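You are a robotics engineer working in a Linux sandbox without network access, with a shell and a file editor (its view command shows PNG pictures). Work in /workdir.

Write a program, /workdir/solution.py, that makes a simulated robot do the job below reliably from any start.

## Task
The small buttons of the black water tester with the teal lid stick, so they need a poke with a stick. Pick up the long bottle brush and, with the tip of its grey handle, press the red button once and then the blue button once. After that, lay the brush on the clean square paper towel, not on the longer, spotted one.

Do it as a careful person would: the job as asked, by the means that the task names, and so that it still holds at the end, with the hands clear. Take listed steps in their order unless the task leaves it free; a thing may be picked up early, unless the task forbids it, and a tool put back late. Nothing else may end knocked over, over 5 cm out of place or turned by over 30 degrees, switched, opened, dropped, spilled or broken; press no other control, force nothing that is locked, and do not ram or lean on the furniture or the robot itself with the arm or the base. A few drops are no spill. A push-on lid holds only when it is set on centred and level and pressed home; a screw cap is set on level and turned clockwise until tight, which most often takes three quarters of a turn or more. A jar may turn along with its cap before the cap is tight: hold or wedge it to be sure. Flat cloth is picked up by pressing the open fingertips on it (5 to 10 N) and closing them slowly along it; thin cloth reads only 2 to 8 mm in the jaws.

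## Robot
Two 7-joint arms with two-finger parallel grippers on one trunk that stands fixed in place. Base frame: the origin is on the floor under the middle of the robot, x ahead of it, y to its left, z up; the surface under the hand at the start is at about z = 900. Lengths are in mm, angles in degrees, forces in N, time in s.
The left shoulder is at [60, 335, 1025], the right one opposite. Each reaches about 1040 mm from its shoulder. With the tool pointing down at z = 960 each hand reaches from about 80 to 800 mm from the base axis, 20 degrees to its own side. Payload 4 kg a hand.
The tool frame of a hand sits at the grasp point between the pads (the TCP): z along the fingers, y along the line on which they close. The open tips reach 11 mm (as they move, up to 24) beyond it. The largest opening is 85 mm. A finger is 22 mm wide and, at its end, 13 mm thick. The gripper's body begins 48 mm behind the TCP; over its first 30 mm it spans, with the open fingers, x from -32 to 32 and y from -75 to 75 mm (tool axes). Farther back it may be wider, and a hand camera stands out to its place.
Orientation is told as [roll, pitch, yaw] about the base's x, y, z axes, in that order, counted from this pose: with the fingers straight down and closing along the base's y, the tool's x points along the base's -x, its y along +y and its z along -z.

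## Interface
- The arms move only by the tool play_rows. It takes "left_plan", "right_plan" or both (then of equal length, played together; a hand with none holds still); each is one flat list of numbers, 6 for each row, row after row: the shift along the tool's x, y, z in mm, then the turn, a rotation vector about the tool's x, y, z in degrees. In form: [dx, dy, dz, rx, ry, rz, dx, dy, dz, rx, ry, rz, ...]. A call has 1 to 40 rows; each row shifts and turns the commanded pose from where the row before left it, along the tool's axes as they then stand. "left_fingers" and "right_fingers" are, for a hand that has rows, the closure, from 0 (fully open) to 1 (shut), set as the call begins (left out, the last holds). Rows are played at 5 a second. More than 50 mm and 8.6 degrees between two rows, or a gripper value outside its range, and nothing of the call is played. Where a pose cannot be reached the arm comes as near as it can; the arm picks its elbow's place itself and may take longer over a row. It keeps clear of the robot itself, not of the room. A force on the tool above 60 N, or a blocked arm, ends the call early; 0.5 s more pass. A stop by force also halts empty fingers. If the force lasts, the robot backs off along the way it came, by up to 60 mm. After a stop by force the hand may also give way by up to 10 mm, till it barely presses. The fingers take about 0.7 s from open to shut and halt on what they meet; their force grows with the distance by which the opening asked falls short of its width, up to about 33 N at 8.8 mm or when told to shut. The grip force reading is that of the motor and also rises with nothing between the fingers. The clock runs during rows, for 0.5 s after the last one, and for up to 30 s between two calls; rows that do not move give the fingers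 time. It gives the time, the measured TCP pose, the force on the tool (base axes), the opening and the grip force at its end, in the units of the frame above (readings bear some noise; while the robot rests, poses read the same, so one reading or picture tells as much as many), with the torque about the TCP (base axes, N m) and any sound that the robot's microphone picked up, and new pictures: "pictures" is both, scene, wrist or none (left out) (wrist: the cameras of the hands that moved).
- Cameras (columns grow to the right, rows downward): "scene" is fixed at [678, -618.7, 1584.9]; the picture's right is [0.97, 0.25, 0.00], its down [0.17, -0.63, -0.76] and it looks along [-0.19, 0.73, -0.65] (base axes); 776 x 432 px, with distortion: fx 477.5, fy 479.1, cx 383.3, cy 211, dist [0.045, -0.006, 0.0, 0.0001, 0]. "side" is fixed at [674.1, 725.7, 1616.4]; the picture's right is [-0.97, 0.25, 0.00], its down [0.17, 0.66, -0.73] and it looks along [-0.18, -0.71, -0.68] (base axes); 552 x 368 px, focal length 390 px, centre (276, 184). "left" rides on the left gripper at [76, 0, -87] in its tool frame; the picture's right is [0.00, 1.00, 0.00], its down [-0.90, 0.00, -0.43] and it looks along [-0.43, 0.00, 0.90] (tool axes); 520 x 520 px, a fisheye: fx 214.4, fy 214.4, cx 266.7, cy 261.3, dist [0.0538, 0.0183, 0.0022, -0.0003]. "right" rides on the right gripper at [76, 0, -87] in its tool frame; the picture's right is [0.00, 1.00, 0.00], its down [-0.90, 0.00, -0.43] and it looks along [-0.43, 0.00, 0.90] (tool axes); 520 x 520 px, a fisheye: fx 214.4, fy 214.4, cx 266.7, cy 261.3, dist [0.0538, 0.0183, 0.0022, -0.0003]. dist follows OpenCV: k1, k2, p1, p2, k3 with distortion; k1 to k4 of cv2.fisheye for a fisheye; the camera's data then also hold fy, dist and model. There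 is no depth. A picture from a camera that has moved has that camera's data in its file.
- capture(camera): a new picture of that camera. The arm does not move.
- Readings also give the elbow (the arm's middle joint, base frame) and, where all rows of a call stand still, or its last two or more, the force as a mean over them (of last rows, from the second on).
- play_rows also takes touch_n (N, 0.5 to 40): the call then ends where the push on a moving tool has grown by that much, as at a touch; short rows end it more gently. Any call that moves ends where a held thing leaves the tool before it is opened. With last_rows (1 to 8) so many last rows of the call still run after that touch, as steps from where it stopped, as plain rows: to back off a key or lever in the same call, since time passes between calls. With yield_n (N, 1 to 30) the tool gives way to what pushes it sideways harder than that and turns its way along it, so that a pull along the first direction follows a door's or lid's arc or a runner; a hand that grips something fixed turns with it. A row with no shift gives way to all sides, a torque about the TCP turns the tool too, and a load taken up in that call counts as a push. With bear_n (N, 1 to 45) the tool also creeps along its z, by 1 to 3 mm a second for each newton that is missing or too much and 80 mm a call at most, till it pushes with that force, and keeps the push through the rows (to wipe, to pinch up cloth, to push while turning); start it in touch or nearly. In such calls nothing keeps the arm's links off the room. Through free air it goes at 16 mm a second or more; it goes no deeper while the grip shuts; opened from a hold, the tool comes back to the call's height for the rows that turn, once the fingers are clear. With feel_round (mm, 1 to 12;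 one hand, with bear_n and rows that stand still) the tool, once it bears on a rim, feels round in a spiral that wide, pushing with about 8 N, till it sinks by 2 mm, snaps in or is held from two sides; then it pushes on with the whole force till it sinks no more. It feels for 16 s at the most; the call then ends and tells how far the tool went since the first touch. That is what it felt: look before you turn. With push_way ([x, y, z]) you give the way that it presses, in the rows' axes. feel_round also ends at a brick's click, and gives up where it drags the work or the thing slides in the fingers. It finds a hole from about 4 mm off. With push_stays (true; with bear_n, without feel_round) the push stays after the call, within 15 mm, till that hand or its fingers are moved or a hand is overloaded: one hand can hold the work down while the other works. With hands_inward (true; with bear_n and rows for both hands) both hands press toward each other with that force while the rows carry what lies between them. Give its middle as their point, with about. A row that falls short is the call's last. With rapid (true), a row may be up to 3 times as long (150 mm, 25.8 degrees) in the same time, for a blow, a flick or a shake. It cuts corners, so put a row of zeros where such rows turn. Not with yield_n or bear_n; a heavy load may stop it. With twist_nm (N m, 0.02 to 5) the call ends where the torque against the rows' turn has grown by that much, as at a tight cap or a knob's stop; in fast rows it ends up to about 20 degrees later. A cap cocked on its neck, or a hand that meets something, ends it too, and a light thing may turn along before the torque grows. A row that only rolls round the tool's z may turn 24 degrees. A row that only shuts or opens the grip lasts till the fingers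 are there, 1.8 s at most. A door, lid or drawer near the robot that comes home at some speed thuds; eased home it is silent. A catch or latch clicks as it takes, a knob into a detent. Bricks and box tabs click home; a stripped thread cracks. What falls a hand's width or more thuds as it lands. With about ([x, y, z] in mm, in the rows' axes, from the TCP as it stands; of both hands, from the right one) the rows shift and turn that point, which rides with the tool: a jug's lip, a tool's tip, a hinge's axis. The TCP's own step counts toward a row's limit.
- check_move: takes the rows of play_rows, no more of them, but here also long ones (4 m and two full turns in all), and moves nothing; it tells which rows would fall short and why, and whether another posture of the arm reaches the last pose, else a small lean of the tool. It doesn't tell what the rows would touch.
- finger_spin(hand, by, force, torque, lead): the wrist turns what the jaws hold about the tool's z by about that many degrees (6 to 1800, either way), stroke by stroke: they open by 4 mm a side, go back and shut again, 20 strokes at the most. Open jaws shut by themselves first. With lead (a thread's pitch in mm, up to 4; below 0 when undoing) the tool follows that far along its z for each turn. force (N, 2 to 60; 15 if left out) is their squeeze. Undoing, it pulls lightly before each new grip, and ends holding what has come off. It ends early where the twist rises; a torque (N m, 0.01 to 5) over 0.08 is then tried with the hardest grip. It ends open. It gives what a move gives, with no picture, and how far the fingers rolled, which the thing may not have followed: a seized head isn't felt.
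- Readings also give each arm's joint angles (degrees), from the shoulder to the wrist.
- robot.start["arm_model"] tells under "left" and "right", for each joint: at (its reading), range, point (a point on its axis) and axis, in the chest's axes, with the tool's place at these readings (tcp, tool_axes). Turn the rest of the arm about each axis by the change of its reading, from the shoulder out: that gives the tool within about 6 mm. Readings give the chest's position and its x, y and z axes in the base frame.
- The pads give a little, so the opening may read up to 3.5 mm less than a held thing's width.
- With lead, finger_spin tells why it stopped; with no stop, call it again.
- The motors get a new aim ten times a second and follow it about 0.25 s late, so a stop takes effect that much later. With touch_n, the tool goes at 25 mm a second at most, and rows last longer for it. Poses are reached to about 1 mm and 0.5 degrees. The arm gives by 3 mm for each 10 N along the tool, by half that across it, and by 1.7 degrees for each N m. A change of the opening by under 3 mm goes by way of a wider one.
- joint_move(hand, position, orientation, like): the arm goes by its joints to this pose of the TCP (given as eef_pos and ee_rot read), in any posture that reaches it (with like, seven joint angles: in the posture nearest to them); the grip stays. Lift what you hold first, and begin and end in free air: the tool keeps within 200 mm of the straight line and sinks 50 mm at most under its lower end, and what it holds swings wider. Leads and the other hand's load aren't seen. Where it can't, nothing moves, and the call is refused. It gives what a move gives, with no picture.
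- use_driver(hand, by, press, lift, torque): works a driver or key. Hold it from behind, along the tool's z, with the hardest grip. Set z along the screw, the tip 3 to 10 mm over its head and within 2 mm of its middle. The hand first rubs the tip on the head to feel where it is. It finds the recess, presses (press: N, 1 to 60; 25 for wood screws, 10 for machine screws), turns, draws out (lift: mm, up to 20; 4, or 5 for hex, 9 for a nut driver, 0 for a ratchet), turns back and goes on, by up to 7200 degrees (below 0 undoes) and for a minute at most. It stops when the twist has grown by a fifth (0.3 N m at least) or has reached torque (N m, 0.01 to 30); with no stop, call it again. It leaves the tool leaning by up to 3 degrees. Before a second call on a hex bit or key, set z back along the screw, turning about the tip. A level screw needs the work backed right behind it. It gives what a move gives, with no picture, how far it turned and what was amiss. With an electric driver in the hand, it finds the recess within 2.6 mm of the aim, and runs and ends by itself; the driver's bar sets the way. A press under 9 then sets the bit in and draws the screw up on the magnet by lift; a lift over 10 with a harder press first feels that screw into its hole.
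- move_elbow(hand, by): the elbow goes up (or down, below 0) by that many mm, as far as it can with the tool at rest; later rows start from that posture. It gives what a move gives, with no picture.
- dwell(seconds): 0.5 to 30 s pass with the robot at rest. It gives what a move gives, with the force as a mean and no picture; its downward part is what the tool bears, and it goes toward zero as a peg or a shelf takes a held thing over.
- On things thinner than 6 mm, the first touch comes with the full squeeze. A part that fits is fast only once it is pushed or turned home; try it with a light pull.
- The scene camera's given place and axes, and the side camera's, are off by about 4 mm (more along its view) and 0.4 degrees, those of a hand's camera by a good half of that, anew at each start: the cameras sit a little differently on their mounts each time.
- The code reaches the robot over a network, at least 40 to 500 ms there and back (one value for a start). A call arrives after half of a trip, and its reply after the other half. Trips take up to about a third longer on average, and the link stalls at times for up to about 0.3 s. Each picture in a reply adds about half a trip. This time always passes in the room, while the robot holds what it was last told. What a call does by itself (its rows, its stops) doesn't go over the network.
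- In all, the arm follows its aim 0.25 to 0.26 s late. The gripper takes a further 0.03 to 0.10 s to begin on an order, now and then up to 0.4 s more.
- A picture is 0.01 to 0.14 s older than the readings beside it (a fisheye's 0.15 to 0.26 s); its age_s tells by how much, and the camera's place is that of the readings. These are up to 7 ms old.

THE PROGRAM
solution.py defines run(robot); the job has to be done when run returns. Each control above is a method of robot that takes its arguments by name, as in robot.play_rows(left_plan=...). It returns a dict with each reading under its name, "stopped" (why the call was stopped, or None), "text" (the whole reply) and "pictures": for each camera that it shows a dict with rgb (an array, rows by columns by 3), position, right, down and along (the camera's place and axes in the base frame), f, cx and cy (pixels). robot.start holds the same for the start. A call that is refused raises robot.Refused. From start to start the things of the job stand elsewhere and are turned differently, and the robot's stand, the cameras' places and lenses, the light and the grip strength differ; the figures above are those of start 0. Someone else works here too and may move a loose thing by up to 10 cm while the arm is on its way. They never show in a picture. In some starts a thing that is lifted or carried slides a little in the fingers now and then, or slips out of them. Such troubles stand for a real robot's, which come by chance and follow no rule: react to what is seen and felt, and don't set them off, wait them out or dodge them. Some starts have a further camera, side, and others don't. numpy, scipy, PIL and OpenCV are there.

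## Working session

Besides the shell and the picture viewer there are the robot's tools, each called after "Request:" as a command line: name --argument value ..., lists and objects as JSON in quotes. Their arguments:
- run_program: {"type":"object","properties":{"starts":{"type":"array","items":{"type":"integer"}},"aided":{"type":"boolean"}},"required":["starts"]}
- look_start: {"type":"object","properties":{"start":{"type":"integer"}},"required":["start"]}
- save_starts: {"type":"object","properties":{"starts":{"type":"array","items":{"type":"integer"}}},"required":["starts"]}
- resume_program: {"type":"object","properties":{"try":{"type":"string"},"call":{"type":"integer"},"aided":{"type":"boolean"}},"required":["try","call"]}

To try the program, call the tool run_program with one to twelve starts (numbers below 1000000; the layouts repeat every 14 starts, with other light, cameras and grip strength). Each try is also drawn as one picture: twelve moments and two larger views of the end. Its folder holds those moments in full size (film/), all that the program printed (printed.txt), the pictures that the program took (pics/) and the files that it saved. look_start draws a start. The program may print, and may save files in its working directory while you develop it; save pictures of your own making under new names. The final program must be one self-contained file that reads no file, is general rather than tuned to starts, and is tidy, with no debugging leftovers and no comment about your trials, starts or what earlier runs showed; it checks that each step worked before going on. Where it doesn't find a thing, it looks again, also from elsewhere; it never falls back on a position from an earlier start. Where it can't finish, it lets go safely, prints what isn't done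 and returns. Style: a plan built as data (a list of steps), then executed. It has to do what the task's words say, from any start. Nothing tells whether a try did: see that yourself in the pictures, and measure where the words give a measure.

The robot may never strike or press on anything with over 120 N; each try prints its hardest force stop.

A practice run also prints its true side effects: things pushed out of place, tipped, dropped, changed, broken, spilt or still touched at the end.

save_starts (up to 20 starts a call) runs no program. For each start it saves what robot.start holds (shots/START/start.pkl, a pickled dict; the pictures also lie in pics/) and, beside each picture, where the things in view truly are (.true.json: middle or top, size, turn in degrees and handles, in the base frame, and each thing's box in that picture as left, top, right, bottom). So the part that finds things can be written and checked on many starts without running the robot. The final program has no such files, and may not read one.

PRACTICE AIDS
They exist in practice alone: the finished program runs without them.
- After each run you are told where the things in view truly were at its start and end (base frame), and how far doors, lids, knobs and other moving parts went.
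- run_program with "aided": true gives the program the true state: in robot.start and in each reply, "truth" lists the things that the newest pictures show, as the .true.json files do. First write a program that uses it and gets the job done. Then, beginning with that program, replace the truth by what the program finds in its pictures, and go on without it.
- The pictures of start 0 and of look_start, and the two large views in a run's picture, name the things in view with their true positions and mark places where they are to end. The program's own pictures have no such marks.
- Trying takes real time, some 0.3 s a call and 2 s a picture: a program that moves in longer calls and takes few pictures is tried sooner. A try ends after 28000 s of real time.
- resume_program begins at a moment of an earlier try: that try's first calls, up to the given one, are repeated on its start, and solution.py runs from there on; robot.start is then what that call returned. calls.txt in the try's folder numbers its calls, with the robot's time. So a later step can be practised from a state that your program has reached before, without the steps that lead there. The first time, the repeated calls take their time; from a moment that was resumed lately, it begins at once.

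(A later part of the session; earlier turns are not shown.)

```bash
cd /workdir; ls runs | tail -8; ls runs/029* | head -20; cat kin.py; cat src/b_view.py src/c_brush.py src/d_things.py
```

```text
029_start116
029_start117
029_start118
029_start119
029_start120
029_start121
029_start122
029_start123
runs/029_start112:
calls.txt
dev.txt
film
film.png
log.pkl
pics
printed.txt
solution.py

runs/029_start113:
calls.txt
dev.txt
film
film.png
log.pkl
pics
printed.txt
solution.py

from geo import *
from scipy.spatial.transform import Rotation as Rot
S=np.array([60,335,1025.])
for i in range(14):
    t=truth(i)['bottle brush'];a=np.radians(t['yaw']);u=np.array([np.cos(a),np.sin(a),0]);g=np.array(t['handles'][0])+u*15+[0,0,12]
    out=[]
    for tilt in (-20,-10,0,10,20,30):
        w=g+309.5*(np.cos(np.radians(tilt))*np.array([0,0,1])+np.sin(np.radians(tilt))*u)
        out.append(round(np.linalg.norm(w-S)))
    az=np.degrees(np.arctan2(g[1]-335,g[0]-60))
    print(i,g.round(),t['yaw'],out,'j7',round((az-t['yaw']+180)%360-180))
m=load(0)['arm_model']['left']
P=np.array(m['point']);print(np.linalg.norm(P[3]-P[1]),np.linalg.norm(P[5]-P[3]),np.linalg.norm(np.array(m['tcp'])-P[5]))
# ---------------------------------------------------------------- pictures

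def blur(image, sigma):
    return cv2.GaussianBlur(image, (0, 0), sigma)


def gradient_spread(image, sigma):
    """Strength of the local gradients along their weakest and their strongest direction."""
    dx, dy = (cv2.Sobel(image, cv2.CV_32F, *order) / 8 for order in ((1, 0), (0, 1)))
    xx, xy, yy = (blur(part, sigma) for part in (dx * dx, dx * dy, dy * dy))
    mean, swing = (xx + yy) / 2, np.hypot((xx - yy) / 2, xy)
    return np.sqrt(np.maximum(mean - swing, 0.0)), np.sqrt(mean + swing)


class View:
    """One picture with its camera. For a hand camera, opening tells where the fingers hide it."""

    CAMERA_IN_TOOL = np.array([76.0, 0.0, -87.0])
    CAMERA_AXES_IN_TOOL = np.array([[0.0, 1.0, 0.0], [-0.903, 0.0, -0.429], [-0.429, 0.0, 0.903]])

    def __init__(self, picture, opening=None, mount_offset=(0.0, 0.0, 0.0)):
        self.rgb = np.ascontiguousarray(picture["rgb"], np.uint8)
        self.axes = np.array([picture[name] for name in ("right", "down", "along")], float)
        self.tool_axes = self.axes.T @ self.CAMERA_AXES_IN_TOOL
        self.position = picture["position"] + self.tool_axes @ mount_offset
        self.focal = np.array([picture["f"], picture.get("fy", picture["f"])], float)
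        self.centre = np.array([picture["cx"], picture["cy"]], float)
        self.fisheye = picture.get("model") == "fisheye"
        self.dist = np.array(picture.get("dist", np.zeros(5)), float)
        self.opening = opening

    def _bend(self, radius):
        """Lens model: distance from the picture's centre for an angle (fisheye) or its tangent."""
        k, square = self.dist, radius * radius
        terms = k[:4] if self.fisheye else (k[0], k[1], k[4])
        return radius * np.polyval([*terms[::-1], 1.0], square)

    def project(self, points):
        local = (np.asarray(points) - self.position) @ self.axes.T
        off_axis = np.hypot(local[..., 0], local[..., 1]) + 1e-9
        angle = np.arctan2(off_axis, local[..., 2])
        radius = self._bend(np.minimum(angle, 1.6) if self.fisheye else np.tan(np.minimum(angle, 1.1)))
        return self.centre + self.focal * local[..., :2] * (radius / off_axis)[..., None]

    def _local_rays(self, pixels):
        offset = (np.asarray(pixels, float) - self.centre) / self.focal
        radius = np.linalg.norm(offset, axis=-1, keepdims=True) + 1e-9
        table = np.linspace(0.0, 1.7, 400)
        angle = np.interp(radius, self._bend(table), table if self.fisheye else np.arctan(table))
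        return np.concatenate([offset / radius * np.sin(angle), np.cos(angle)], -1)

    def rays(self, pixels):
        return self._local_rays(pixels) @ self.axes

    def on_level(self, pixels, z):
        rays = self.rays(pixels)
        return self.position + rays * (z - self.position[2]) / np.minimum(rays[..., 2:], -1e-3)

    def pixel_size(self, point):
        return float(np.linalg.norm(point - self.position) / self.focal[0])

    def sample(self, image, points):
        """Values of an image of this view at a two-dimensional array of points; 0 outside it."""
        pixels = self.project(points).astype(np.float32)
        return cv2.remap(image, pixels[..., 0], pixels[..., 1], cv2.INTER_LINEAR)

    @cached_property
    def clear(self):
        """1 where the picture shows the room rather than the lens rim or the camera's own hand."""
        clear = np.ones(self.rgb.shape[:2], bool)
        if self.opening is not None:
            rows, columns = np.indices(clear.shape)
            rays = self._local_rays(np.stack([columns, rows], -1)) @ self.CAMERA_AXES_IN_TOOL
            reach = rays / np.maximum(-rays[..., :1], 1e-3)
            near, far = (self.CAMERA_IN_TOOL + reach * (self.CAMERA_IN_TOOL[0] - x) for x in (12.0, -12.0))
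            beside = (np.abs(far[..., 1]) > self.opening / 2 - 2.0) & (np.abs(near[..., 1]) < 80.0)
            fingers = beside & (near[..., 2] < 22.0 - 1.2 * (np.abs(near[..., 1]) - self.opening / 2 - 18.0).clip(0))
            lens = np.hypot(columns - self.centre[0], rows - self.centre[1]) < 0.49 * len(clear)
            clear = lens & ~fingers & (near[..., 2] > -46.0)
        return clear.astype(np.float32)

    @cached_property
    def tones(self):
        """Log brightness, blueness and greenness; their differences do not depend on the light."""
        red, green, blue = cv2.split(np.log(self.rgb.astype(np.float32) + 8.0))
        return cv2.merge([(red + green + blue) / 3, blue - red, green - (red + blue) / 2])

    @cached_property
    def speckle(self):
        """Log strength of the texture that runs all ways; straight edges and shading have none."""
        return np.log(gradient_spread(self.tones[..., 0], 1.3)[0] + 0.001)

    @cached_property
    def contrast(self):
        """Brightness, blueness, greenness and speckle of each pixel against the counter near it."""
        cues = np.dstack([blur(self.tones, 1.0), self.speckle])
        points = plane(((380.0, 850.0), (-250.0, 500.0)), COUNTER_Z, 10.0)
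        seen = self.sample(cues, points)[self.sample(self.clear, points) > 0.99]
        usual = np.median(seen if len(seen) else cues.reshape(-1, 4), axis=0)
        weight = (np.abs(cues - usual) < (0.35, 0.1, 0.05, 0.8)).all(-1) * self.clear
        total, share = (cv2.blur(cv2.blur(part, (45, 45)), (45, 45))
                        for part in ((cues - usual) * weight[..., None], weight))
        return cues - usual - total / (share[..., None] + 0.01)

    @cached_property
    def grey(self):
        """0 to 1: neither coloured, black nor white."""
        bright, blue, green, _ = cv2.split(self.contrast)
        return (ramp(bright, -1.0, -0.7) * ramp(bright, 0.5, 0.3)
                * ramp(np.abs(blue - 0.08), 0.3, 0.15) * ramp(np.abs(green), 0.1, 0.05)).astype(np.float32)

    @cached_property
    def handle_like(self):
        """0 to 1: smooth, about as bright as the counter and a little bluer."""
        bright, blue, green, speckle = cv2.split(self.contrast)
        grey = (ramp(bright, -0.9, -0.65) * ramp(bright, 0.36, 0.24)
                * ramp(blue, 0.3, 0.22) * ramp(np.abs(green), 0.09, 0.06))
        bluer, smoother = ramp(blue, 0.005, 0.04), ramp(speckle, -0.15, -0.7)
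        return (self.clear * grey * (bluer + smoother + 2 * bluer * smoother) / 4).astype(np.float32)

    @cached_property
    def bare(self):
        """0 to 1: looks like the counter, a soft shadow on it or white paper."""
        bright, blue, green, _ = cv2.split(blur(self.contrast, 1.0))
        colourless = ramp(np.abs(blue), 0.1, 0.05) + ramp(bright, 0.15, 0.3) * ramp(np.abs(blue), 0.22, 0.15)
        return (self.clear * ramp(bright, -0.6, -0.35) * np.minimum(colourless, 1.0)
                * ramp(np.abs(green), 0.06, 0.035)).astype(np.float32)

    @cached_property
    def paper(self):
        """0 to 1: white, even in a shadow, and smooth."""
        bright, blue, green, speckle = cv2.split(self.contrast)
        white = ramp(bright, -0.1, 0.08) * ramp(np.abs(blue), 0.25, 0.18) * ramp(np.abs(green), 0.08, 0.05)
        return (self.clear * white * ramp(speckle, -0.3, -0.9)).astype(np.float32)


def mount_offset(view):
    """How far a hand camera sits from its nominal place, told by the light strips on the open fingers."""
    strip = blur(np.pad(np.ones((48, 20), np.float32), ((0, 12), (10, 10))), 2.0)
    ends = []
    for side in (-1, 1):
        y, z = np.meshgrid(side * STRIP_END[1] + steps(14.0, 0.25), STRIP_END[2] + np.arange(22.0, -13.0, -0.25))
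        from_camera = np.dstack([np.full_like(y, STRIP_END[0]), y, z]) - view.CAMERA_IN_TOOL
        image = view.sample(view.tones, view.position + from_camera @ view.tool_axes.T)[..., 0]
        end, match = peak(cv2.matchTemplate(image, strip, cv2.TM_CCOEFF_NORMED), from_camera[48:, 20:])
        if match < 0.8:
            return np.zeros(3)
        ends.append(end)
    scale = 2 * STRIP_END[1] / (ends[1][1] - ends[0][1])
    return (STRIP_END[0], 0.0, STRIP_END[2]) - scale * np.mean(ends, 0) - view.CAMERA_IN_TOOL
# ---------------------------------------------------------------- finding the brush

@dataclass
class Brush:
    """The handle's tip, the unit axis from there to the bristles, and how well a picture fitted."""
    tip: np.ndarray
    axis: np.ndarray
    score: float = 0.0

    def at(self, length):
        return self.tip + length * self.axis

    @property
    def heading(self):
        return heading_of(self.axis)

    @property
    def middle(self):
        return self.at(BRUSH_LENGTH / 2)


def lying(point, length, heading):
    """A brush at rest on the counter with the part at this length over the point."""
    axis = direction(heading, REST_SLOPE)
    tip = point - length * axis
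    return Brush(np.array([tip[0], tip[1], COUNTER_Z + REST_TIP_HEIGHT]), axis)


def outline_pieces(flatness):
    """Short pieces of the handle's outline as (length, offset) points, just inside and outside."""
    inner, outer = [], []
    for side in (-1, 1):
        for start in np.arange(12.0, 100.0, 16.0):
            length = np.linspace(start + 1, start + 15, 6)
            radius = flatness * np.interp(length, *HANDLE_PROFILE)
            inner.append(np.c_[length, side * (radius - 1.8)])
            outer.append(np.c_[length, side * (radius + 1.8)])
        angle = np.radians(np.linspace(8, 65, 6))
        rim = np.c_[-np.cos(angle), side * flatness * np.sin(angle)]
        inner.append((10.0, 0.0) + 8.0 * rim)
        outer.append((10.0, 0.0) + 12.0 * rim)
        offset = side * flatness * np.linspace(3.5, 6.5, 6)
        inner.append(np.c_[np.full(6, HANDLE_LENGTH - 3), offset])
        outer.append(np.c_[np.full(6, HANDLE_LENGTH + 3), offset])
    return np.array([inner, outer])


def lattice(lengths, offsets):
    return np.stack(np.meshgrid(lengths, offsets, indexing="ij"), -1)


TOP_OUTLINE, SIDE_OUTLINE = outline_pieces(1.0), outline_pieces(HANDLE_FLATNESS)
WIRE = lattice(np.linspace(HANDLE_LENGTH + 6, WIRE_END - 4, 32), (-6.0, -1.3, 0.0, 1.3, 6.0))
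CORE = lattice(np.linspace(18, 100, 12), (-5.0, 0.0, 5.0))
FLANKS = lattice(np.linspace(18, 100, 12), (-21.0, -16.0, 16.0, 21.0))
BESIDE_FINGERS = lattice(np.r_[np.linspace(4, 49, 12), np.linspace(88, 106, 8)], (-3.0, 0.0, 3.0))
HELD_WEIGHTS = np.tile([1.0, 1.0, 0.5, 0.0, 0.5, 1.0, 2.0, 2.0], 2) / 16
TONE_WEIGHTS = np.array([1.0, 2.0, 2.0], np.float32)


class Guesses:
    """Many guesses at the brush's pose, rated together against one view."""

    def __init__(self, view, tips, axes):
        self.view, self.tips, self.axes = view, tips, axes
        self.across = unit(np.cross(axes, tips - view.position))

    def read(self, image, marks):
        """Image values at (length, offset) marks, offsets being taken across the line of sight."""
        flat = marks.reshape(-1, 2)
        points = self.tips[:, None] + flat[:, :1] * self.axes[:, None] + flat[:, 1:] * self.across[:, None]
        return self.view.sample(image, points).reshape(len(points), *marks.shape[:-1], -1)

    def edges(self, outline):
        """0 to 1 for each piece of the outline."""
        inner, outer = np.moveaxis(self.read(self.view.tones, outline).mean(3), 1, 0)
        seen = self.read(self.view.clear, outline[1, :, 3])[..., 0]
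        return seen * np.tanh(np.linalg.norm((inner - outer) * TONE_WEIGHTS, axis=-1) / 0.2)

    def wire(self):
        """0 to 1: a thin line that differs from both its sides."""
        profile = self.read(self.view.tones, WIRE).reshape(len(self.tips), 4, -1, 5, 3).mean(2) * TONE_WEIGHTS
        left, right = (np.linalg.norm(profile[:, :, 1:4] - profile[:, :, [side]], axis=-1) for side in (0, 4))
        seen = self.read(self.view.clear, WIRE[4::8, 2])[..., 0]
        return (seen * np.tanh(np.minimum(left, right).mean(-1) / 0.15)).mean(1)

    def body(self):
        """Up to 1: handle-like inside the outline and not beside it."""
        core, flanks = (self.read(self.view.handle_like, marks).mean((1, 2, 3)) for marks in (CORE, FLANKS))
        return core - flanks

    def best(self, scores, tolerance=1e-6):
        """The mean of the guesses that score within about tolerance of the top."""
        weights = np.exp((scores - scores.max()) / tolerance)
        return Brush(np.average(self.tips, 0, weights), unit(weights @ self.axes), float(scores.max()))


def fit_lying(view, brush):
    """The best fitting pose on the counter near a guess."""
    for grid in ((steps(40.0, 4.0), steps(15.0, 3.0), steps(8.0, 2.0)),
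                 (steps(3.0, 1.0), steps(2.0, 1.0), steps(1.5, 0.5))):
        along, aside, turned = (part.ravel() for part in np.meshgrid(*grid))
        axes = direction(brush.heading + turned, REST_SLOPE)
        grips = (brush.at(GRIP_AT) + along[:, None] * direction(brush.heading)
                 + aside[:, None] * direction(brush.heading + 90))
        guesses = Guesses(view, grips - GRIP_AT * axes, axes)
        brush = guesses.best(0.45 * guesses.body() + 0.35 * guesses.edges(TOP_OUTLINE).mean(1) + 0.2 * guesses.wire())
    return brush


def fit_held(view, brush, closing_axis):
    """The best fitting pose near a guess, for a brush that can only slide and turn between the pads."""
    for *grid, tolerance in ((steps(24.0, 3.0), steps(10.5, 1.5), steps(18.0, 2.0), 1e-6),
                             (steps(5.0, 0.5), steps(2.5, 0.5), steps(2.0, 0.5), 0.02)):
        along, aside, turned = (part.reshape(-1, 1) for part in np.meshgrid(*grid))
        across = np.cross(closing_axis, brush.axis)
        axes = np.cos(np.radians(turned)) * brush.axis + np.sin(np.radians(turned)) * across
        guesses = Guesses(view, brush.at(GRIP_AT) + along * brush.axis + aside * across - GRIP_AT * axes, axes)
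        grey = guesses.read(view.grey, BESIDE_FINGERS).mean((1, 2, 3))
        shape = 0.75 * guesses.edges(SIDE_OUTLINE) @ HELD_WEIGHTS + 0.25 * guesses.wire()
        brush = guesses.best(grey * shape, tolerance)
    return brush


def bristle_map(view, area):
    """0 to 1 on a 2 mm grid: colourless, and coarser than the counter in all directions."""
    points = plane(area, COUNTER_Z + BRISTLE_RADIUS, 2.0)
    seen = view.sample(view.clear, points) > 0.99
    weakest, strongest = gradient_spread(blur(view.sample(view.tones, points)[..., 0], 1.1), 3.0)
    coarse = np.log(weakest + 0.0005)
    filled = np.where(seen, coarse, np.median(coarse[seen]) if seen.any() else 0.0)
    usual = cv2.resize(ndimage.percentile_filter(filled[::6, ::6], 40, 15), coarse.shape[::-1])
    bright, blue, green, _ = cv2.split(np.abs(blur(view.sample(view.contrast, points), 2.5)))
    colourless = ramp(bright, 0.55, 0.4) * ramp(blue, 0.1, 0.06) * ramp(green, 0.05, 0.03)
    return seen * colourless * ramp(coarse - usual, 0.2, 0.7) * ramp(weakest / (strongest + 1e-6), 0.3, 0.5)


def merged_maps(views, area):
    """How handle-like, bristle-like and bare the area looks from above, on a 4 mm grid."""
    low, high = (plane(area, COUNTER_Z + height, 4.0) for height in (13.0, BRISTLE_RADIUS))
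    totals = sum(np.dstack([view.sample(view.handle_like, low), bristle_map(view, area)[::2, ::2],
                            view.sample(view.bare, low)]) for view in views)
    counts = sum(np.dstack([view.sample(view.clear, points) for points in (low, high, low)]) for view in views)
    return (totals / np.maximum(counts, 1.0)).astype(np.float32)


def band_mean(image, first, last, inner, outer):
    """For a handle's tip at each cell of a 4 mm grid: the mean between two lengths and two offsets."""
    offset = np.abs(steps(40.0, 4.0))[None]
    across = (offset >= inner) & (offset <= outer)
    bands = cv2.blur(cv2.filter2D(image, -1, across / across.sum()), (1, (last - first) // 4))
    return np.roll(bands, -((first + last) // 8), axis=0)


def turned_maps(maps, area, headings):
    """For each heading: places on a 4 mm grid whose rows run that way, and the maps' values there."""
    corner, size = np.min(area, 1), np.ptp(area, 1)
    grid = plane(around((0.0, 0.0), np.linalg.norm(size) / 2), 0.0, 4.0)
    for heading in headings:
        places = Spot(np.append(corner + size / 2, COUNTER_Z), heading).at(grid)
        cells = ((places[..., :2] - corner) / 4.0).astype(np.float32)
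        yield heading, places, cv2.remap(maps, cells[..., 1], cells[..., 0], cv2.INTER_LINEAR)


def spot_brush(views, area=WORK_AREA):
    """The pose with most of a handle, on bare ground, and of bristles in line with it."""
    found = []
    for heading, tips, maps in turned_maps(merged_maps(views, area), area, np.arange(-180.0, 180.0, 5.0)):
        handle, bristles, bare = cv2.split(maps)
        bar = (band_mean(handle, 10, 100, 0, 6) - 1.5 * band_mean(handle, 10, 100, 18, 30)).clip(0)
        tuft = (band_mean(bristles, 205, 315, 0, 22) - band_mean(bristles, 120, 190, 0, 22) / 2).clip(0)
        tip, score = peak((bar + 0.3 * tuft + 3 * bar * tuft) * band_mean(bare, 0, 180, 18, 38) ** 2, tips)
        found.append(replace(lying(tip, 0.0, heading), score=score))
    return max(found, key=lambda brush: brush.score)


# ---------------------------------------------------------------- finding the tester and the towel

def colour_shares(view, points):
    """How red, blue, green and teal these points look, each from 0 to 1."""
    _, blue, green, _ = cv2.split(view.sample(view.contrast, points))
    return view.sample(view.clear, points) * np.array([ramp(blue, -0.1, -0.3) * ramp(green, -0.06, -0.16),
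                                                       ramp(blue, 0.35, 0.55) * ramp(green, 0.14, 0.08),
                                                       ramp(green, 0.08, 0.22) * ramp(blue, 0.55, 0.4),
                                                       ramp(green, 0.06, 0.13) * ramp(blue, 0.35, 0.5)])


def button_sized_blobs(share, points):
    """Middles of the patches of one colour on a 1 mm grid."""
    mask = cv2.morphologyEx(np.uint8(share > 0.5), cv2.MORPH_CLOSE, np.ones((5, 5), np.uint8))
    mask = cv2.morphologyEx(mask, cv2.MORPH_OPEN, np.ones((11, 11), np.uint8))
    hulls = [cv2.moments(cv2.convexHull(outline))
             for outline in cv2.findContours(mask, cv2.RETR_EXTERNAL, cv2.CHAIN_APPROX_SIMPLE)[0]]
    return [points[round(hull["m01"] / hull["m00"]), round(hull["m10"] / hull["m00"])]
            for hull in hulls if 250.0 < hull["m00"] < 1600.0]


def button_rows(view, area):
    """Places where a blue, a red and a green button stand in a row, spaced as on the tester."""
    points = plane(area, COUNTER_Z + BUTTON_HEIGHT - BUTTON_MIDDLE, 1.0)
    for blobs in product(*(button_sized_blobs(share, points) for share in colour_shares(view, points)[:3])):
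        heading = heading_of(blobs[1] - blobs[2]) - 90
        reds = np.array(blobs) - np.outer((0.0, RED_TO_BLUE, -RED_TO_GREEN), direction(heading + 90))
        if np.linalg.norm(reds - reds.mean(0), axis=1).max() < 4.0:
            yield Spot(reds.mean(0) + BUTTON_MIDDLE * UP, heading, view.pixel_size(reds[0]) ** -2)


def find_tester(views, area=WORK_AREA):
    """The row of buttons with a teal lid behind it, as the mean over the views; None if unseen."""
    lid = plane(around(RED_TO_LID, 24.0), RED_TO_LID[2], 4.0)
    rows = [row for view in views for row in button_rows(view, area)
            if any(colour_shares(other, row.at(lid))[3].mean() > 0.25 for other in views)]
    if not rows:
        return None
    best = max(rows, key=lambda row: row.score)
    rows = [row for row in rows if np.linalg.norm(row.origin - best.origin) < 30.0]
    weights = [row.score for row in rows]
    return Spot(np.average([row.origin for row in rows], 0, weights),
                heading_of(np.average([direction(row.heading) for row in rows], 0, weights)))


def display_text(view, tester):
    """Where the tester's display is lit, on a 1 mm grid."""
    aside, height = np.meshgrid(np.arange(-66.0, 22.0), np.arange(2.0, 30.0))
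    display = tester.at(np.dstack([np.full_like(aside, RED_TO_DISPLAY), aside, height]))
    bright, blue, _, _ = cv2.split(view.sample(view.contrast, display))
    return (bright > -0.2) & (blue > 0.2)


def find_towel(views, area=WORK_AREA):
    """The square of unspotted paper that ends on all four sides; None if unseen."""
    points = plane(area, COUNTER_Z, 4.0)
    seen = sum(view.sample(view.clear, points) for view in views)
    paper = sum(view.sample(view.paper, points) for view in views) / np.maximum(seen, 1.0)
    side, found = round(TOWEL_SIDE / 4), []
    for heading, places, share in turned_maps(paper, area, steps(45.0, 3.0)):
        margins = [np.roll(cv2.blur(share, size), way * (side // 2 + 5), axis)
                   for axis, size in enumerate(((side, 7), (7, side))) for way in (-1, 1)]
        middle, score = peak(cv2.blur(share, (side, side)) - np.max(margins, 0), places)
        found.append(Spot(middle, heading, score))
    towel = max(found, key=lambda spot: spot.score)
    return towel if towel.score > 0.6 else None
```

```bash
cd /workdir; cat runs/029_start115/dev.txt | cut -c1-220; echo; cat runs/029_start123/dev.txt | cut -c1-220 | head -70
```

```text
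    #3 mount_offset [ 0.2 -1.9 -2.2] (0.0s)
    #3 mount_offset [-2.3 -0.2  2.4] (0.0s)
[8.6] survey joint r n=0 p=[ 370 -200 1170] F=[-0.3, -0.1, -0.7] w=85.0 q=[ 19 -18  -6 105   4  63 -11] e=[ -61 -378 1424]  
[9.6] survey play_ r n=2 p=[ 371 -200 1171] F=[0.4, 0.0, 0.1] w=85.0 q=[ 19 -18  -6 105   4  63 -12] e=[ -61 -378 1424]  
[20.5] survey joint l n=0 p=[ 369  200 1170] F=[0.6, -1.0, 0.4] w=85.2 q=[  6 -17 -22 104   9  66 -30] e=[ -63  351 1426]  
[21.5] survey play_ l n=2 p=[ 370  200 1171] F=[0.6, -0.2, -0.4] w=85.2 q=[  6 -17 -21 103   8  66 -30] e=[ -63  350 1429]  
    #7 find_tester score 0.00 at [828.5  50.2 969. ] hd 0.8 ERR [-1.5 -4.8  0. ] (9.0s)
    #7 find_towel score 0.89 at [501.6 348.3 900. ] hd -3.0 ERR [ 1.6 -1.7  0. ] (0.4s)
    #7 spot_brush score 2.54 tip [737.2 190.5 908.7] hd -160 ERR [-9.  -6.1  0.3] 1.0 (1.6s)
[35.6] take_brush play_ r n=9 p=[ 328 -481 1197] F=[0.2, 0.1, -0.1] w=85.0 q=[ 54 -49  58  95   7  82  51] e=[-117 -588 1305]  
    check every row is in reach
[40.3] take_brush.pick_up play_ l n=20 p=[ 602  160 1067] F=[0.3, -0.5, 0.6] w=85.2 q=[ 17  34 -12  58  16  86 112] e=[ 283  270 1379]  
[41.7] take_brush.pick_up play_ l n=4 p=[ 636  154 1052] F=[0.1, -0.6, -0.7] w=85.2 q=[ 15  33 -15  63  21  75 129] e=[ 281  278 1378]  
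    #8 fit_lying score 0.83 tip [743.  194.8 908.7] hd -160 shift [5.9 4.3 0. ] 0.0 ERR [-3.1 -1.8  0.3] 1.0 (0.3s)
[43.8] take_brush.pick_up play_ l n=5 p=[661 165 982] F=[0.3, 0.7, -0.2] w=63.2 q=[ 13  38 -15  68  22  64 129] e=[ 311  280 1357]  
    #9 fit_lying score 0.83 tip [742.1 194.5 908.7] hd -160 shift [-0.9 -0.3  0. ] 0.0 ERR [-4.1 -2.2  0.3] 1.0 (0.3s)
[47.1] take_brush.pick_up play_ l n=4 p=[675 170 927] F=[-0.4, -0.1, 0.1] w=63.2 q=[ 12  42 -14  70  24  58 128] e=[ 337  276 1338]  
    #10 fit_lying score 0.78 tip [743.6 193.3 908.7] hd -160 shift [ 1.5 -1.2  0. ] 0.5 ERR [-2.6 -3.3  0.3] 1.5 (0.3s)
[49.5] take_brush.pick_up play_ l n=5 p=[675 170 927] F=[1.1, -0.4, 0.6] w=24.4 q=[ 12  42 -14  70  24  58 128] e=[ 337  276 1338]  
[50.9] take_brush.pick_up play_ l n=4 p=[677 172 957] F=[-0.7, 0.1, -0.4] w=24.4 q=[ 12  41 -15  67  23  62 129] e=[ 333  279 1345]  
[55.4] take_brush play_ l n=19 p=[ 512  145 1005] F=[0.0, 0.2, -0.5] w=24.4 q=[24 26  3 80 -2 74 38] e=[ 235  261 1398]  
[58.2] face_tester play_ l n=11 p=[ 569  226 1012] F=[0.7, 0.1, -0.6] w=24.4 q=[-52  40 -43 115 -73  44 139] e=[ 217  543 1354]  
[62.0] face_tester play_ r n=16 p=[ 754 -111 1055] F=[0.0, -0.2, 0.5] w=85.0 q=[140 -70  98  85  15  20  58] e=[ 367 -574 1172]  
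    #11 find_tester score 0.00 at [831.2  55.2 969. ] hd -0.6 ERR [1.2 0.2 0. ] (0.2s)
[67.7] face_tester play_ l n=8 p=[ 712  119 1080] F=[0.9, -0.3, -0.5] w=24.4 q=[-16  38 -59 108 -49 -47  64] e=[ 305  407 1359]  
[69.5] press.aim play_ l n=6 p=[ 820   58 1070] F=[0.1, -0.9, -0.4] w=24.4 q=[ -2  49 -51  84 -55 -41  77] e=[ 374  352 1304]  
    #12 fit_held score 0.91 tip [827.2  56.9 993.8] hd -14 shift [-4.4  0.8 -2.4] 4.8 ERR [-1.  -0.9  0.6] 1.1 (1.1s)
[71.8] press.aim play_ l n=2 p=[ 817   58 1075] F=[1.0, -0.7, -1.0] w=23.5 q=[ -3  50 -52  88 -44 -45  68] e=[ 379  357 1297]  
    #13 fit_held score 0.90 tip [ 828.2   55.2 1000.1] hd 15 shift [-2.1  0.4  0. ] 0.6 ERR [-0.4 -0.6  1.1] 1.1 (0.6s)
    #13 display_text lit 0 (0.0s)
[73.8] press.aim play_ l n=3 p=[ 819   58 1047] F=[-0.1, 0.6, -0.6] w=23.4 q=[ -4  54 -52  89 -38 -48  65] e=[ 393  356 1280]  
    #14 fit_held score 0.87 tip [830.1  56.1 972.4] hd -41 shift [-0.7  0.1  0.4] 0.0 ERR [-1.5 -1.7  1.3] 1.9 (0.6s)
[75.5] press.aim play_ l n=2 p=[ 820   57 1045] F=[0.0, -0.1, -1.4] w=23.4 q=[ -3  54 -52  89 -37 -49  64] e=[ 399  358 1270]  
    #15 fit_held score 0.86 tip [832.5  54.6 970.4] hd 179 shift [ 0.2 -0.   0.1] 0.0 ERR [-0.1 -2.2  1.4] 1.8 (0.6s)
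[77.5] press play_ l n=3 p=[ 821   56 1038] F=[0.2, -1.9, 18.1] w=23.4 q=[ -3  56 -51  90 -32 -51  60] e=[ 406  356 1267] click 
[78.7] press play_ l n=3 p=[ 820   59 1059] F=[1.2, -1.2, -0.3] w=23.4 q=[ -3  52 -51  89 -39 -47  65] e=[ 391  355 1286]  
    #16 display_text lit 693 (0.1s)
[80.3] press.aim play_ l n=3 p=[ 821  100 1075] F=[0.9, -0.9, -0.9] w=23.4 q=[ -9  50 -52  91 -39 -43  65] e=[ 373  388 1300]  
    #17 fit_held score 0.87 tip [ 831.3   98.  1001.1] hd -5 shift [-1.7  0.3  0.4] 1.7 ERR [-0.8 -1.8  2.1] 1.8 (0.6s)
    #17 display_text lit 683 (0.0s)
[82.2] press.aim play_ l n=3 p=[ 817   99 1043] F=[0.7, 0.6, -0.4] w=23.4 q=[ -9  54 -53  94 -31 -49  60] e=[ 387  393 1276]  
    #18 fit_held score 0.88 tip [829.1  96.8 969.8] hd -11 shift [ 0.  -0.   0.8] 0.0 ERR [-1.4 -1.9  2.7] 2.0 (1.0s)
[84.4] press.aim play_ l n=2 p=[ 821  102 1043] F=[-0.7, 0.0, 0.2] w=23.4 q=[ -9  54 -53  93 -31 -48  60] e=[ 392  389 1276]  
    #19 fit_held score 0.88 tip [833.1  99.6 968.6] hd -67 shift [-0.5  0.1 -1.9] 0.2 ERR [-1.5 -1.2  0.6] 1.7 (0.8s)
[86.3] press.aim play_ l n=2 p=[ 820  100 1045] F=[0.6, 0.7, -0.5] w=23.4 q=[ -9  54 -53  94 -30 -49  60] e=[ 392  394 1277]  
    #20 fit_held score 0.87 tip [832.5  97.8 971.3] hd 127 shift [ 0.2 -0.   0.9] 0.0 ERR [-1.6 -1.5  1.3] 1.8 (0.6s)
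[88.2] press play_ l n=3 p=[ 821  100 1037] F=[-0.6, 0.7, 16.9] w=23.4 q=[ -9  56 -53  94 -26 -52  58] e=[ 404  397 1264] click 
[89.5] press play_ l n=3 p=[ 821   98 1058] F=[-0.9, -0.2, -0.6] w=22.2 q=[ -9  53 -54  92 -32 -48  61] e=[ 386  392 1282]  
    #21 display_text lit 513 (0.1s)
[92.7] lay_on_towel play_ l n=11 p=[ 577  239 1015] F=[-0.1, 0.4, -0.6] w=20.1 q=[-68  79 -88 113  17  18  66] e=[ 200  719 1109]  
[95.4] lay_on_towel play_ l n=12 p=[ 458  393 1006] F=[1.6, -0.3, 0.7] w=0.0 q=[-67  27 -71 101  18  63  43] e=[ 123  503 1405]  stopped in row 11 (left hand): the held thing left the tool; the commanded pose is now the
>>> Setback: the brush slipped out of the fingers.
[97.4] let_go play_ l n=5 p=[ 457  393 1005] F=[0.3, -0.3, 0.2] w=47.1 q=[-67  27 -71 101  18  63  43] e=[ 122  500 1401]  
[99.0] let_go play_ l n=5 p=[ 407  388 1109] F=[0.1, 0.3, -0.1] w=47.1 q=[-90  16 -88  94   6  78  52] e=[  48  436 1432]  
[100.4] let_go play_ r n=3 p=[ 729 -119 1111] F=[-0.7, -0.6, -0.2] w=85.0 q=[136 -64  96  87  13  22  54] e=[ 339 -580 1219]  
[106.3] survey joint r n=0 p=[ 370 -200 1170] F=[-0.1, 0.8, 0.1] w=85.0 q=[ 20 -18  -5 105   4  63 -12] e=[ -62 -382 1427]  
[107.3] survey play_ r n=2 p=[ 369 -201 1170] F=[-0.8, 0.5, 0.4] w=85.0 q=[ 20 -18  -5 106   4  63 -11] e=[ -58 -379 1425]  
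[112.4] survey joint l n=0 p=[ 370  200 1170] F=[-0.6, 0.0, 0.1] w=47.1 q=[  8 -16 -21 103   9  66 -31] e=[ -59  350 1427]  
[113.4] survey play_ l n=2 p=[ 369  200 1170] F=[-0.5, -0.3, -0.6] w=84.8 q=[  8 -16 -21 103   9  66 -31] e=[ -59  352 1427]  
    #25 find_tester score 0.00 at [828.3  50.  969. ] hd -0.1 ERR [-1.7 -5.  -0. ] (1.3s)
    #25 find_towel score 0.77 at [494.2 360.7 900. ] hd -3.0 ERR [ 2.2 -2.3  0. ] (0.4s)
    #25 spot_brush score 1.36 tip [486.5 386.5 908.7] hd -35 ERR [ 5.2 -4.9 -0. ] 4.1 (1.4s)
[119.4] take_brush play_ r n=9 p=[ 326 -477 1204] F=[0.9, 0.1, -0.3] w=85.0 q=[ 51 -46  59  95   3  82  54] e=[-123 -570 1322]  
    check every row is in reach
[121.9] take_brush.pick_up play_ l n=9 p=[ 576  326 1052] F=[-0.7, -0.3, -0.4] w=84.8 q=[  4  41  -3  48  10 105  30] e=[ 335  319 1342]  
    #26 fit_lying score 0.65 tip [479.8 396.1 908.7] hd -35 shift [-6.7  9.6  0. ] 0.0 ERR [-1.5  4.7 -0. ] 4.1 (0.2s)
[124.0] take_brush.pick_up play_ l n=5 p=[551 347 982] F=[0.2, -0.9, 0.0] w=63.2 q=[ 1 38 -3 67 10 89 29] e=[ 318  328 1359]  
    #27 fit_lying score 0.64 tip [478.7 396.2 908.7] hd -34 shift [-1.2  0.1  0. ] 0.5 ERR [-2.7  4.8 -0. ] 3.6 (0.2s)
[127.3] take_brush.pick_up play_ l n=4 p=[540 357 928] F=[-0.6, 0.2, -0.2] w=63.2 q=[ 0 39 -3 75 11 80 28] e=[ 327  333 1352]  
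    #28 fit_lying score 0.57 tip [483.1 393.9 908.7] hd -35 shift [ 4.5 -2.3  0. ] 0.5 ERR [ 1.8  2.5 -0. ] 4.1 (0.2s)
[129.7] take_brush.pick_up play_ l n=5 p=[540 357 927] F=[0.3, 0.5, 0.0] w=21.2 q=[ 0 39 -3 75 11 80 28] e=[ 323  332 1351]  
[131.2] take_brush.pick_up play_ l n=4 p=[538 356 956] F=[0.0, -0.9, -1.7] w=21.2 q=[ 0 37 -3 73 10 84 29] e=[ 313  336 1361]  
[134.6] take_brush play_ l n=14 p=[ 514  149 1005] F=[0.6, 0.5, -1.0] w=21.2 q=[ 13  27 -14  80   7  74  33] e=[ 247  294 1399]  
[137.0] lay_on_towel play_ l n=9 p=[ 430  432 1005] F=[0.1, -0.7, -0.3] w=21.2 q=[-19  13  -4 100   1  68  62] e=[ 145  364 1436]  
[141.0] lay_on_towel play_ r n=15 p=[ 356   70 1096] F=[0.1, 0.3, -0.4] w=85.0 q=[108  -7  57 126 -52   5  62] e=[  84 -374 1445]  
    #29 find_towel score 0.92 at [493.7 368.2 900. ] hd 0.0 ERR [0.7 4.2 0. ] (0.2s)
[142.7] lay_on_towel.set_down play_ l n=4 p=[425 437 964] F=[0.7, 0.1, -0.5] w=20.9 q=[-8 22 -3 98 14 71 45] e=[ 213  360 1417]  
[146.7] lay_on_towel.set_down play_ l n=17 p=[426 436 928] F=[-0.4, 0.7, 0.4] w=20.9 q=[ -8  24  -3 101  15  65  43] e=[ 230  359 1409]  stopped in row 17 (left hand): the force on the tool changed by as much as was aske
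[148.7] lay_on_towel.set_down play_ l n=5 p=[426 436 928] F=[-0.5, 0.3, -0.2] w=46.7 q=[ -8  24  -3 101  15  65  43] e=[ 230  359 1409]  
[150.9] lay_on_towel.set_down play_ l n=8 p=[ 340  409 1107] F=[-0.4, -0.9, -0.2] w=46.7 q=[-8  4 -4 94 12 93 48] e=[  86  338 1451]  
[155.6] check_towel joint r n=0 p=[ 370 -200 1170] F=[-0.3, -0.5, 0.8] w=85.0 q=[ 21 -18  -5 105   4  63 -12] e=[ -60 -381 1426]  
[156.6] check_towel play_ r n=2 p=[ 370 -200 1170] F=[-0.4, 0.3, 0.2] w=85.0 q=[ 21 -18  -5 105   4  63 -12] e=[ -59 -380 1427]  
[161.3] check_towel joint l n=0 p=[ 370  200 1170] F=[-0.7, -0.1, -0.3] w=46.7 q=[  8 -16 -21 103   9  66 -31] e=[ -59  349 1427]  
[162.3] check_towel play_ l n=2 p=[ 370  200 1170] F=[0.1, 0.3, 0.4] w=85.3 q=[  8 -17 -20 104   9  65 -30] e=[ -64  353 1424]  
    #33 spot_brush score 1.15 tip [384.3 485.6 908.7] hd -50 ERR [8.3 2.5 1.4] 7.5 (1.5s)
>>> Done: both buttons are pressed and the brush lies on the clean towel.

    #3 mount_offset [0.9 0.4 1. ] (0.3s)
    #3 mount_offset [-0.5  1.1 -5.4] (0.0s)
[10.7] survey joint l n=0 p=[ 370  200 1170] F=[0.2, -0.3, 0.2] w=85.4 q=[  7 -17 -21 104   9  65 -30] e=[ -62  350 1431]  
[11.8] survey play_ l n=2 p=[ 370  200 1170] F=[0.2, 0.9, -0.4] w=85.4 q=[  7 -16 -21 103   9  66 -30] e=[ -62  352 1429]  
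[18.8] survey joint r n=0 p=[ 370 -200 1170] F=[1.2, 0.2, 0.2] w=85.4 q=[ 21 -18  -5 106   4  63 -11] e=[ -62 -380 1430]  
[19.8] survey play_ r n=2 p=[ 370 -200 1170] F=[-0.2, -0.6, 0.8] w=85.4 q=[ 21 -18  -5 106   4  63 -11] e=[ -62 -380 1430]  
    #7 find_tester score 0.00 at [830.3  55.9 969. ] hd 0.5 ERR [0.3 0.9 0. ] (8.0s)
    #7 find_towel score 0.90 at [501.8 352.3 900. ] hd -3.0 ERR [1.8 2.3 0. ] (0.4s)
    #7 spot_brush score 2.68 tip [672.6 -41.5 908.7] hd -160 ERR [-5.5  2.5  0.3] 2.0 (1.8s)
[33.2] take_brush play_ r n=9 p=[ 328 -480 1201] F=[0.7, -0.7, -0.2] w=85.4 q=[ 52 -46  60  95   4  82  55] e=[-119 -573 1318]  
    check every row is in reach
[38.0] take_brush.pick_up play_ l n=20 p=[ 544  -43 1067] F=[0.1, 0.1, -0.7] w=85.4 q=[ 36  45 -21  38  25  99  92] e=[ 305  161 1322]  
[39.4] take_brush.pick_up play_ l n=4 p=[ 570  -80 1052] F=[0.0, -0.3, 0.2] w=85.4 q=[ 39  47 -22  38  31  91 109] e=[ 303  141 1314]  
    #8 fit_lying score 0.86 tip [676.3 -45.9 908.7] hd -163 shift [ 3.7 -4.4  0. ] 3.0 ERR [-1.8 -1.9  0.3] 1.0 (0.3s)
[41.5] take_brush.pick_up play_ l n=5 p=[593 -70 980] F=[-0.1, -0.1, 0.4] w=63.2 q=[ 35  49 -22  48  32  80 109] e=[ 324  154 1304]  
    #9 fit_lying score 0.84 tip [679.2 -45.1 908.7] hd -163 shift [2.9 0.9 0. ] 0.0 ERR [ 1.1 -1.   0.3] 1.0 (0.3s)
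[45.1] take_brush.pick_up play_ l n=4 p=[611 -67 928] F=[0.7, -0.8, 0.4] w=63.2 q=[ 34  52 -22  52  33  73 108] e=[ 340  151 1285]  
    #10 fit_lying score 0.75 tip [674.1 -45.6 908.7] hd -163 shift [-5.1 -0.5  0. ] 0.0 ERR [-4.  -1.5  0.3] 1.0 (0.3s)
[47.8] take_brush.pick_up play_ l n=5 p=[611 -66 928] F=[-0.3, -0.6, -0.5] w=24.5 q=[ 34  52 -22  52  33  73 108] e=[ 334  154 1286]  
[49.3] take_brush.pick_up play_ l n=4 p=[612 -66 958] F=[-0.7, 0.6, -0.4] w=24.5 q=[ 34  51 -22  48  32  77 110] e=[ 336  154 1289]  
[53.9] take_brush play_ l n=20 p=[ 516  152 1005] F=[-0.2, 0.0, -1.5] w=24.2 q=[16 27 -8 79  4 74 35] e=[ 242  280 1399]  
[54.8] take_brush play_ l n=1 p=[ 516  152 1005] F=[0.4, 0.0, -0.4] w=24.2 q=[16 27 -8 79  4 74 35] e=[ 242  280 1399]  
[57.6] face_tester play_ l n=11 p=[ 572  236 1006] F=[-0.2, 0.0, -1.7] w=24.2 q=[-62  50 -61 114 -57  30 129] e=[ 202  614 1300]  
[61.9] face_tester play_ r n=16 p=[ 756 -105 1052] F=[0.1, 0.7, -0.8] w=85.4 q=[141 -69 100  85  10  19  62] e=[ 368 -569 1179] thud stopped in row 16 (left hand): the held thing left the tool; the commanded pose is now 
>>> Setback: the right arm did not get to its goal.
[65.7] let_go play_ r n=16 p=[ 330 -480 1200] F=[0.0, 0.1, -0.1] w=85.4 q=[ 53 -47  60  95   5  82  54] e=[-116 -579 1318]  
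[68.7] let_go play_ l n=12 p=[ 516  153 1005] F=[0.3, 0.2, -0.6] w=0.0 q=[ 12  27 -14  80   6  74  33] e=[ 247  294 1401]  
[70.7] let_go play_ l n=5 p=[ 515  152 1004] F=[0.9, 0.2, -0.3] w=47.3 q=[ 13  27 -14  80   7  74  33] e=[ 246  294 1400]  
[72.4] let_go play_ l n=5 p=[ 466  172 1111] F=[-0.4, 0.0, 0.3] w=47.3 q=[ 11  17 -15  74   4  88  34] e=[ 184  313 1429]  
[73.5] let_go play_ r n=2 p=[ 330 -481 1200] F=[-0.1, -0.3, 0.0] w=85.4 q=[ 53 -47  60  94   5  82  54] e=[-115 -581 1317]  
[77.6] survey joint l n=0 p=[ 370  200 1170] F=[0.3, 0.0, 0.4] w=47.3 q=[  8 -17 -21 104   9  65 -31] e=[ -61  351 1427]  
[78.6] survey play_ l n=2 p=[ 370  200 1170] F=[-0.6, -1.5, 0.2] w=85.4 q=[  8 -16 -20 103   9  66 -31] e=[ -60  353 1429]  
[82.7] survey joint r n=0 p=[ 370 -200 1170] F=[-0.8, 0.2, 0.7] w=85.4 q=[ 21 -18  -5 106   5  63 -12] e=[ -58 -381 1428]  
[83.7] survey play_ r n=2 p=[ 371 -200 1170] F=[0.8, 0.2, -0.1] w=85.4 q=[ 21 -18  -5 105   4  63 -12] e=[ -59 -381 1426]  
    #14 find_tester score 0.00 at [830.3  55.8 969. ] hd 0.3 ERR [0.3 0.8 0. ] (2.0s)
    #14 find_towel score 0.89 at [501.8 352.3 900. ] hd -3.0 ERR [1.8 2.3 0. ] (0.3s)
    #14 spot_brush score 1.80 tip [600.7 213.  908.7] hd -60 ERR [ 6.1 -1.4  0.3] 0.0 (1.5s)
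[90.7] take_brush play_ r n=9 p=[ 328 -481 1199] F=[-0.4, 0.2, 0.0] w=85.4 q=[ 54 -49  58  95   7  82  51] e=[-117 -585 1306]  
[91.8] take_brush.fetch_brush play_ r n=2 p=[ 330 -480 1200] F=[-0.6, -0.1, 0.3] w=85.4 q=[ 54 -48  58  94   7  82  51] e=[-115 -588 1309]  
    check every row is in reach
[94.7] take_brush.fetch_brush.pick_up play_ l n=10 p=[ 635  154 1058] F=[-0.2, -0.6, -0.3] w=85.4 q=[ 13  44 -12  39   8  97  40] e=[ 345  270 1327]  
    #15 fit_lying score 0.88 tip [598.1 213.8 908.7] hd -61 shift [-2.6  0.8  0. ] 1.0 ERR [ 3.5 -0.7  0.3] 1.0 (0.3s)
[96.7] take_brush.fetch_brush.pick_up play_ l n=5 p=[631 154 983] F=[-0.1, -0.1, 0.0] w=63.2 q=[ 12  43 -12  55   8  82  39] e=[ 344  276 1333]  
    #16 fit_lying score 0.93 tip [595.2 215.7 908.7] hd -60 shift [-2.8  1.9  0. ] 0.5 ERR [0.6 1.2 0.3] 0.5 (0.3s)
[100.1] take_brush.fetch_brush.pick_up play_ l n=4 p=[628 157 927] F=[0.2, -0.3, -0.3] w=63.2 q=[ 11  45 -12  62   8  74  38] e=[ 353  276 1326]  
    #17 fit_lying score 0.92 tip [595.2 216.8 908.7] hd -61 shift [0.  1.2 0. ] 0.5 ERR [0.6 2.3 0.3] 1.0 (0.3s)
[102.6] take_brush.fetch_brush.pick_up play_ l n=5 p=[628 157 928] F=[0.2, -0.6, 0.4] w=24.1 q=[ 12  45 -12  62   9  74  38] e=[ 350  277 1324]  
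[104.0] take_brush.fetch_brush.pick_up play_ l n=4 p=[629 157 958] F=[0.4, 0.6, -0.3] w=0.0 q=[ 12  44 -12  58   8  79  39] e=[ 344  279 1328]  
>>> Setback: the brush slipped out of the fingers.
[106.2] let_go play_ l n=5 p=[629 157 958] F=[-0.2, 0.1, -0.8] w=47.0 q=[ 12  44 -12  58   8  79  39] e=[ 344  279 1328]  
[108.3] let_go play_ l n=7 p=[ 556  180 1109] F=[0.2, -0.7, -0.3] w=47.0 q=[ 10  30 -13  56   7  95  39] e=[ 264  298 1392]  
[109.3] let_go play_ r n=2 p=[ 330 -480 1200] F=[0.5, 0.3, -0.1] w=85.4 q=[ 54 -48  58  94   7  82  51] e=[-115 -587 1308]  
[113.6] survey joint l n=0 p=[ 370  200 1170] F=[-0.4, 0.0, 0.5] w=47.0 q=[  8 -16 -21 104   9  66 -31] e=[ -63  351 1430]  
[114.7] survey play_ l n=2 p=[ 370  200 1170] F=[0.2, -0.6, -0.3] w=85.0 q=[  8 -16 -21 103   9  66 -31] e=[ -63  351 1430]  
[118.6] survey joint r n=0 p=[ 370 -200 1170] F=[0.4, 0.2, 0.5] w=85.4 q=[ 21 -18  -5 106   4  63 -12] e=[ -60 -380 1425]  
[119.7] survey play_ r n=2 p=[ 369 -200 1171] F=[-1.0, -0.8, 0.4] w=85.4 q=[ 21 -18  -5 106   4  63 -12] e=[ -62 -382 1423]  
    #21 find_tester score 0.00 at [830.5  55.7 969. ] hd 0.3 ERR [0.5 0.7 0. ] (2.4s)
    #21 find_towel score 0.90 at [501.8 352.3 900. ] hd -3.0 ERR [1.8 2.3 0. ] (0.3s)
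    #21 spot_brush score 1.98 tip [607.2 218.  908.7] hd -65 ERR [ 6.1 -1.9  0.3] 2.0 (1.5s)
[126.9] take_brush play_ r n=9 p=[ 331 -480 1200] F=[0.4, 1.1, 0.2] w=85.4 q=[ 55 -49  58  94   7  82  51] e=[-113 -588 1309]  
[128.0] take_brush.fetch_brush play_ r n=2 p=[ 331 -480 1200] F=[0.2, 1.0, -1.1] w=85.4 q=[ 55 -49  58  94   7  82  51] e=[-113 -590 1306]  
    check every row is in reach
[130.9] take_brush.fetch_brush.pick_up play_ l n=11 p=[ 636  156 1057] F=[-0.3, -0.2, 0.6] w=85.0 q=[ 13  44 -11  40   8  97  45] e=[ 343  272 1330]  
    #22 fit_lying score 0.90 tip [604.7 218.  908.7] hd -64 shift [-2.5  0.   0. ] 1.0 ERR [ 3.6 -1.8  0.3] 1.0 (0.3s)
[133.1] take_brush.fetch_brush.pick_up play_ l n=5 p=[635 157 983] F=[-0.3, 0.3, 0.0] w=63.3 q=[ 12  44 -11  53   8  83  43] e=[ 346  274 1328]  
    #23 fit_lying score 0.92 tip [602.5 220.3 908.7] hd -64 shift [-2.2  2.3  0. ] 0.0 ERR [1.4 0.4 0.3] 1.0 (0.3s)
[136.5] take_brush.fetch_brush.pick_up play_ l n=4 p=[632 158 928] F=[0.0, -0.5, 0.1] w=63.3 q=[ 12  45 -11  61   8  74  42] e=[ 351  272 1319]  
    #24 fit_lying score 0.91 tip [600.3 222.5 908.7] hd -64 shift [-2.2  2.3  0. ] 0.0 ERR [-0.8  2.7  0.3] 1.0 (0.3s)
[139.0] take_brush.fetch_brush.pick_up play_ l n=5 p=[632 159 929] F=[-0.5, -1.0, -0.5] w=23.9 q=[ 12  45 -11  61   8  74  42] e=[ 354  275 1325]  
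[140.4] take_brush.fetch_brush.pick_up play_ l n=4 p=[632 159 959] F=[0.4, 0.3, -1.5] w=23.9 q=[ 12  44 -11  58   8  79  43] e=[ 346  274 1326]  
```

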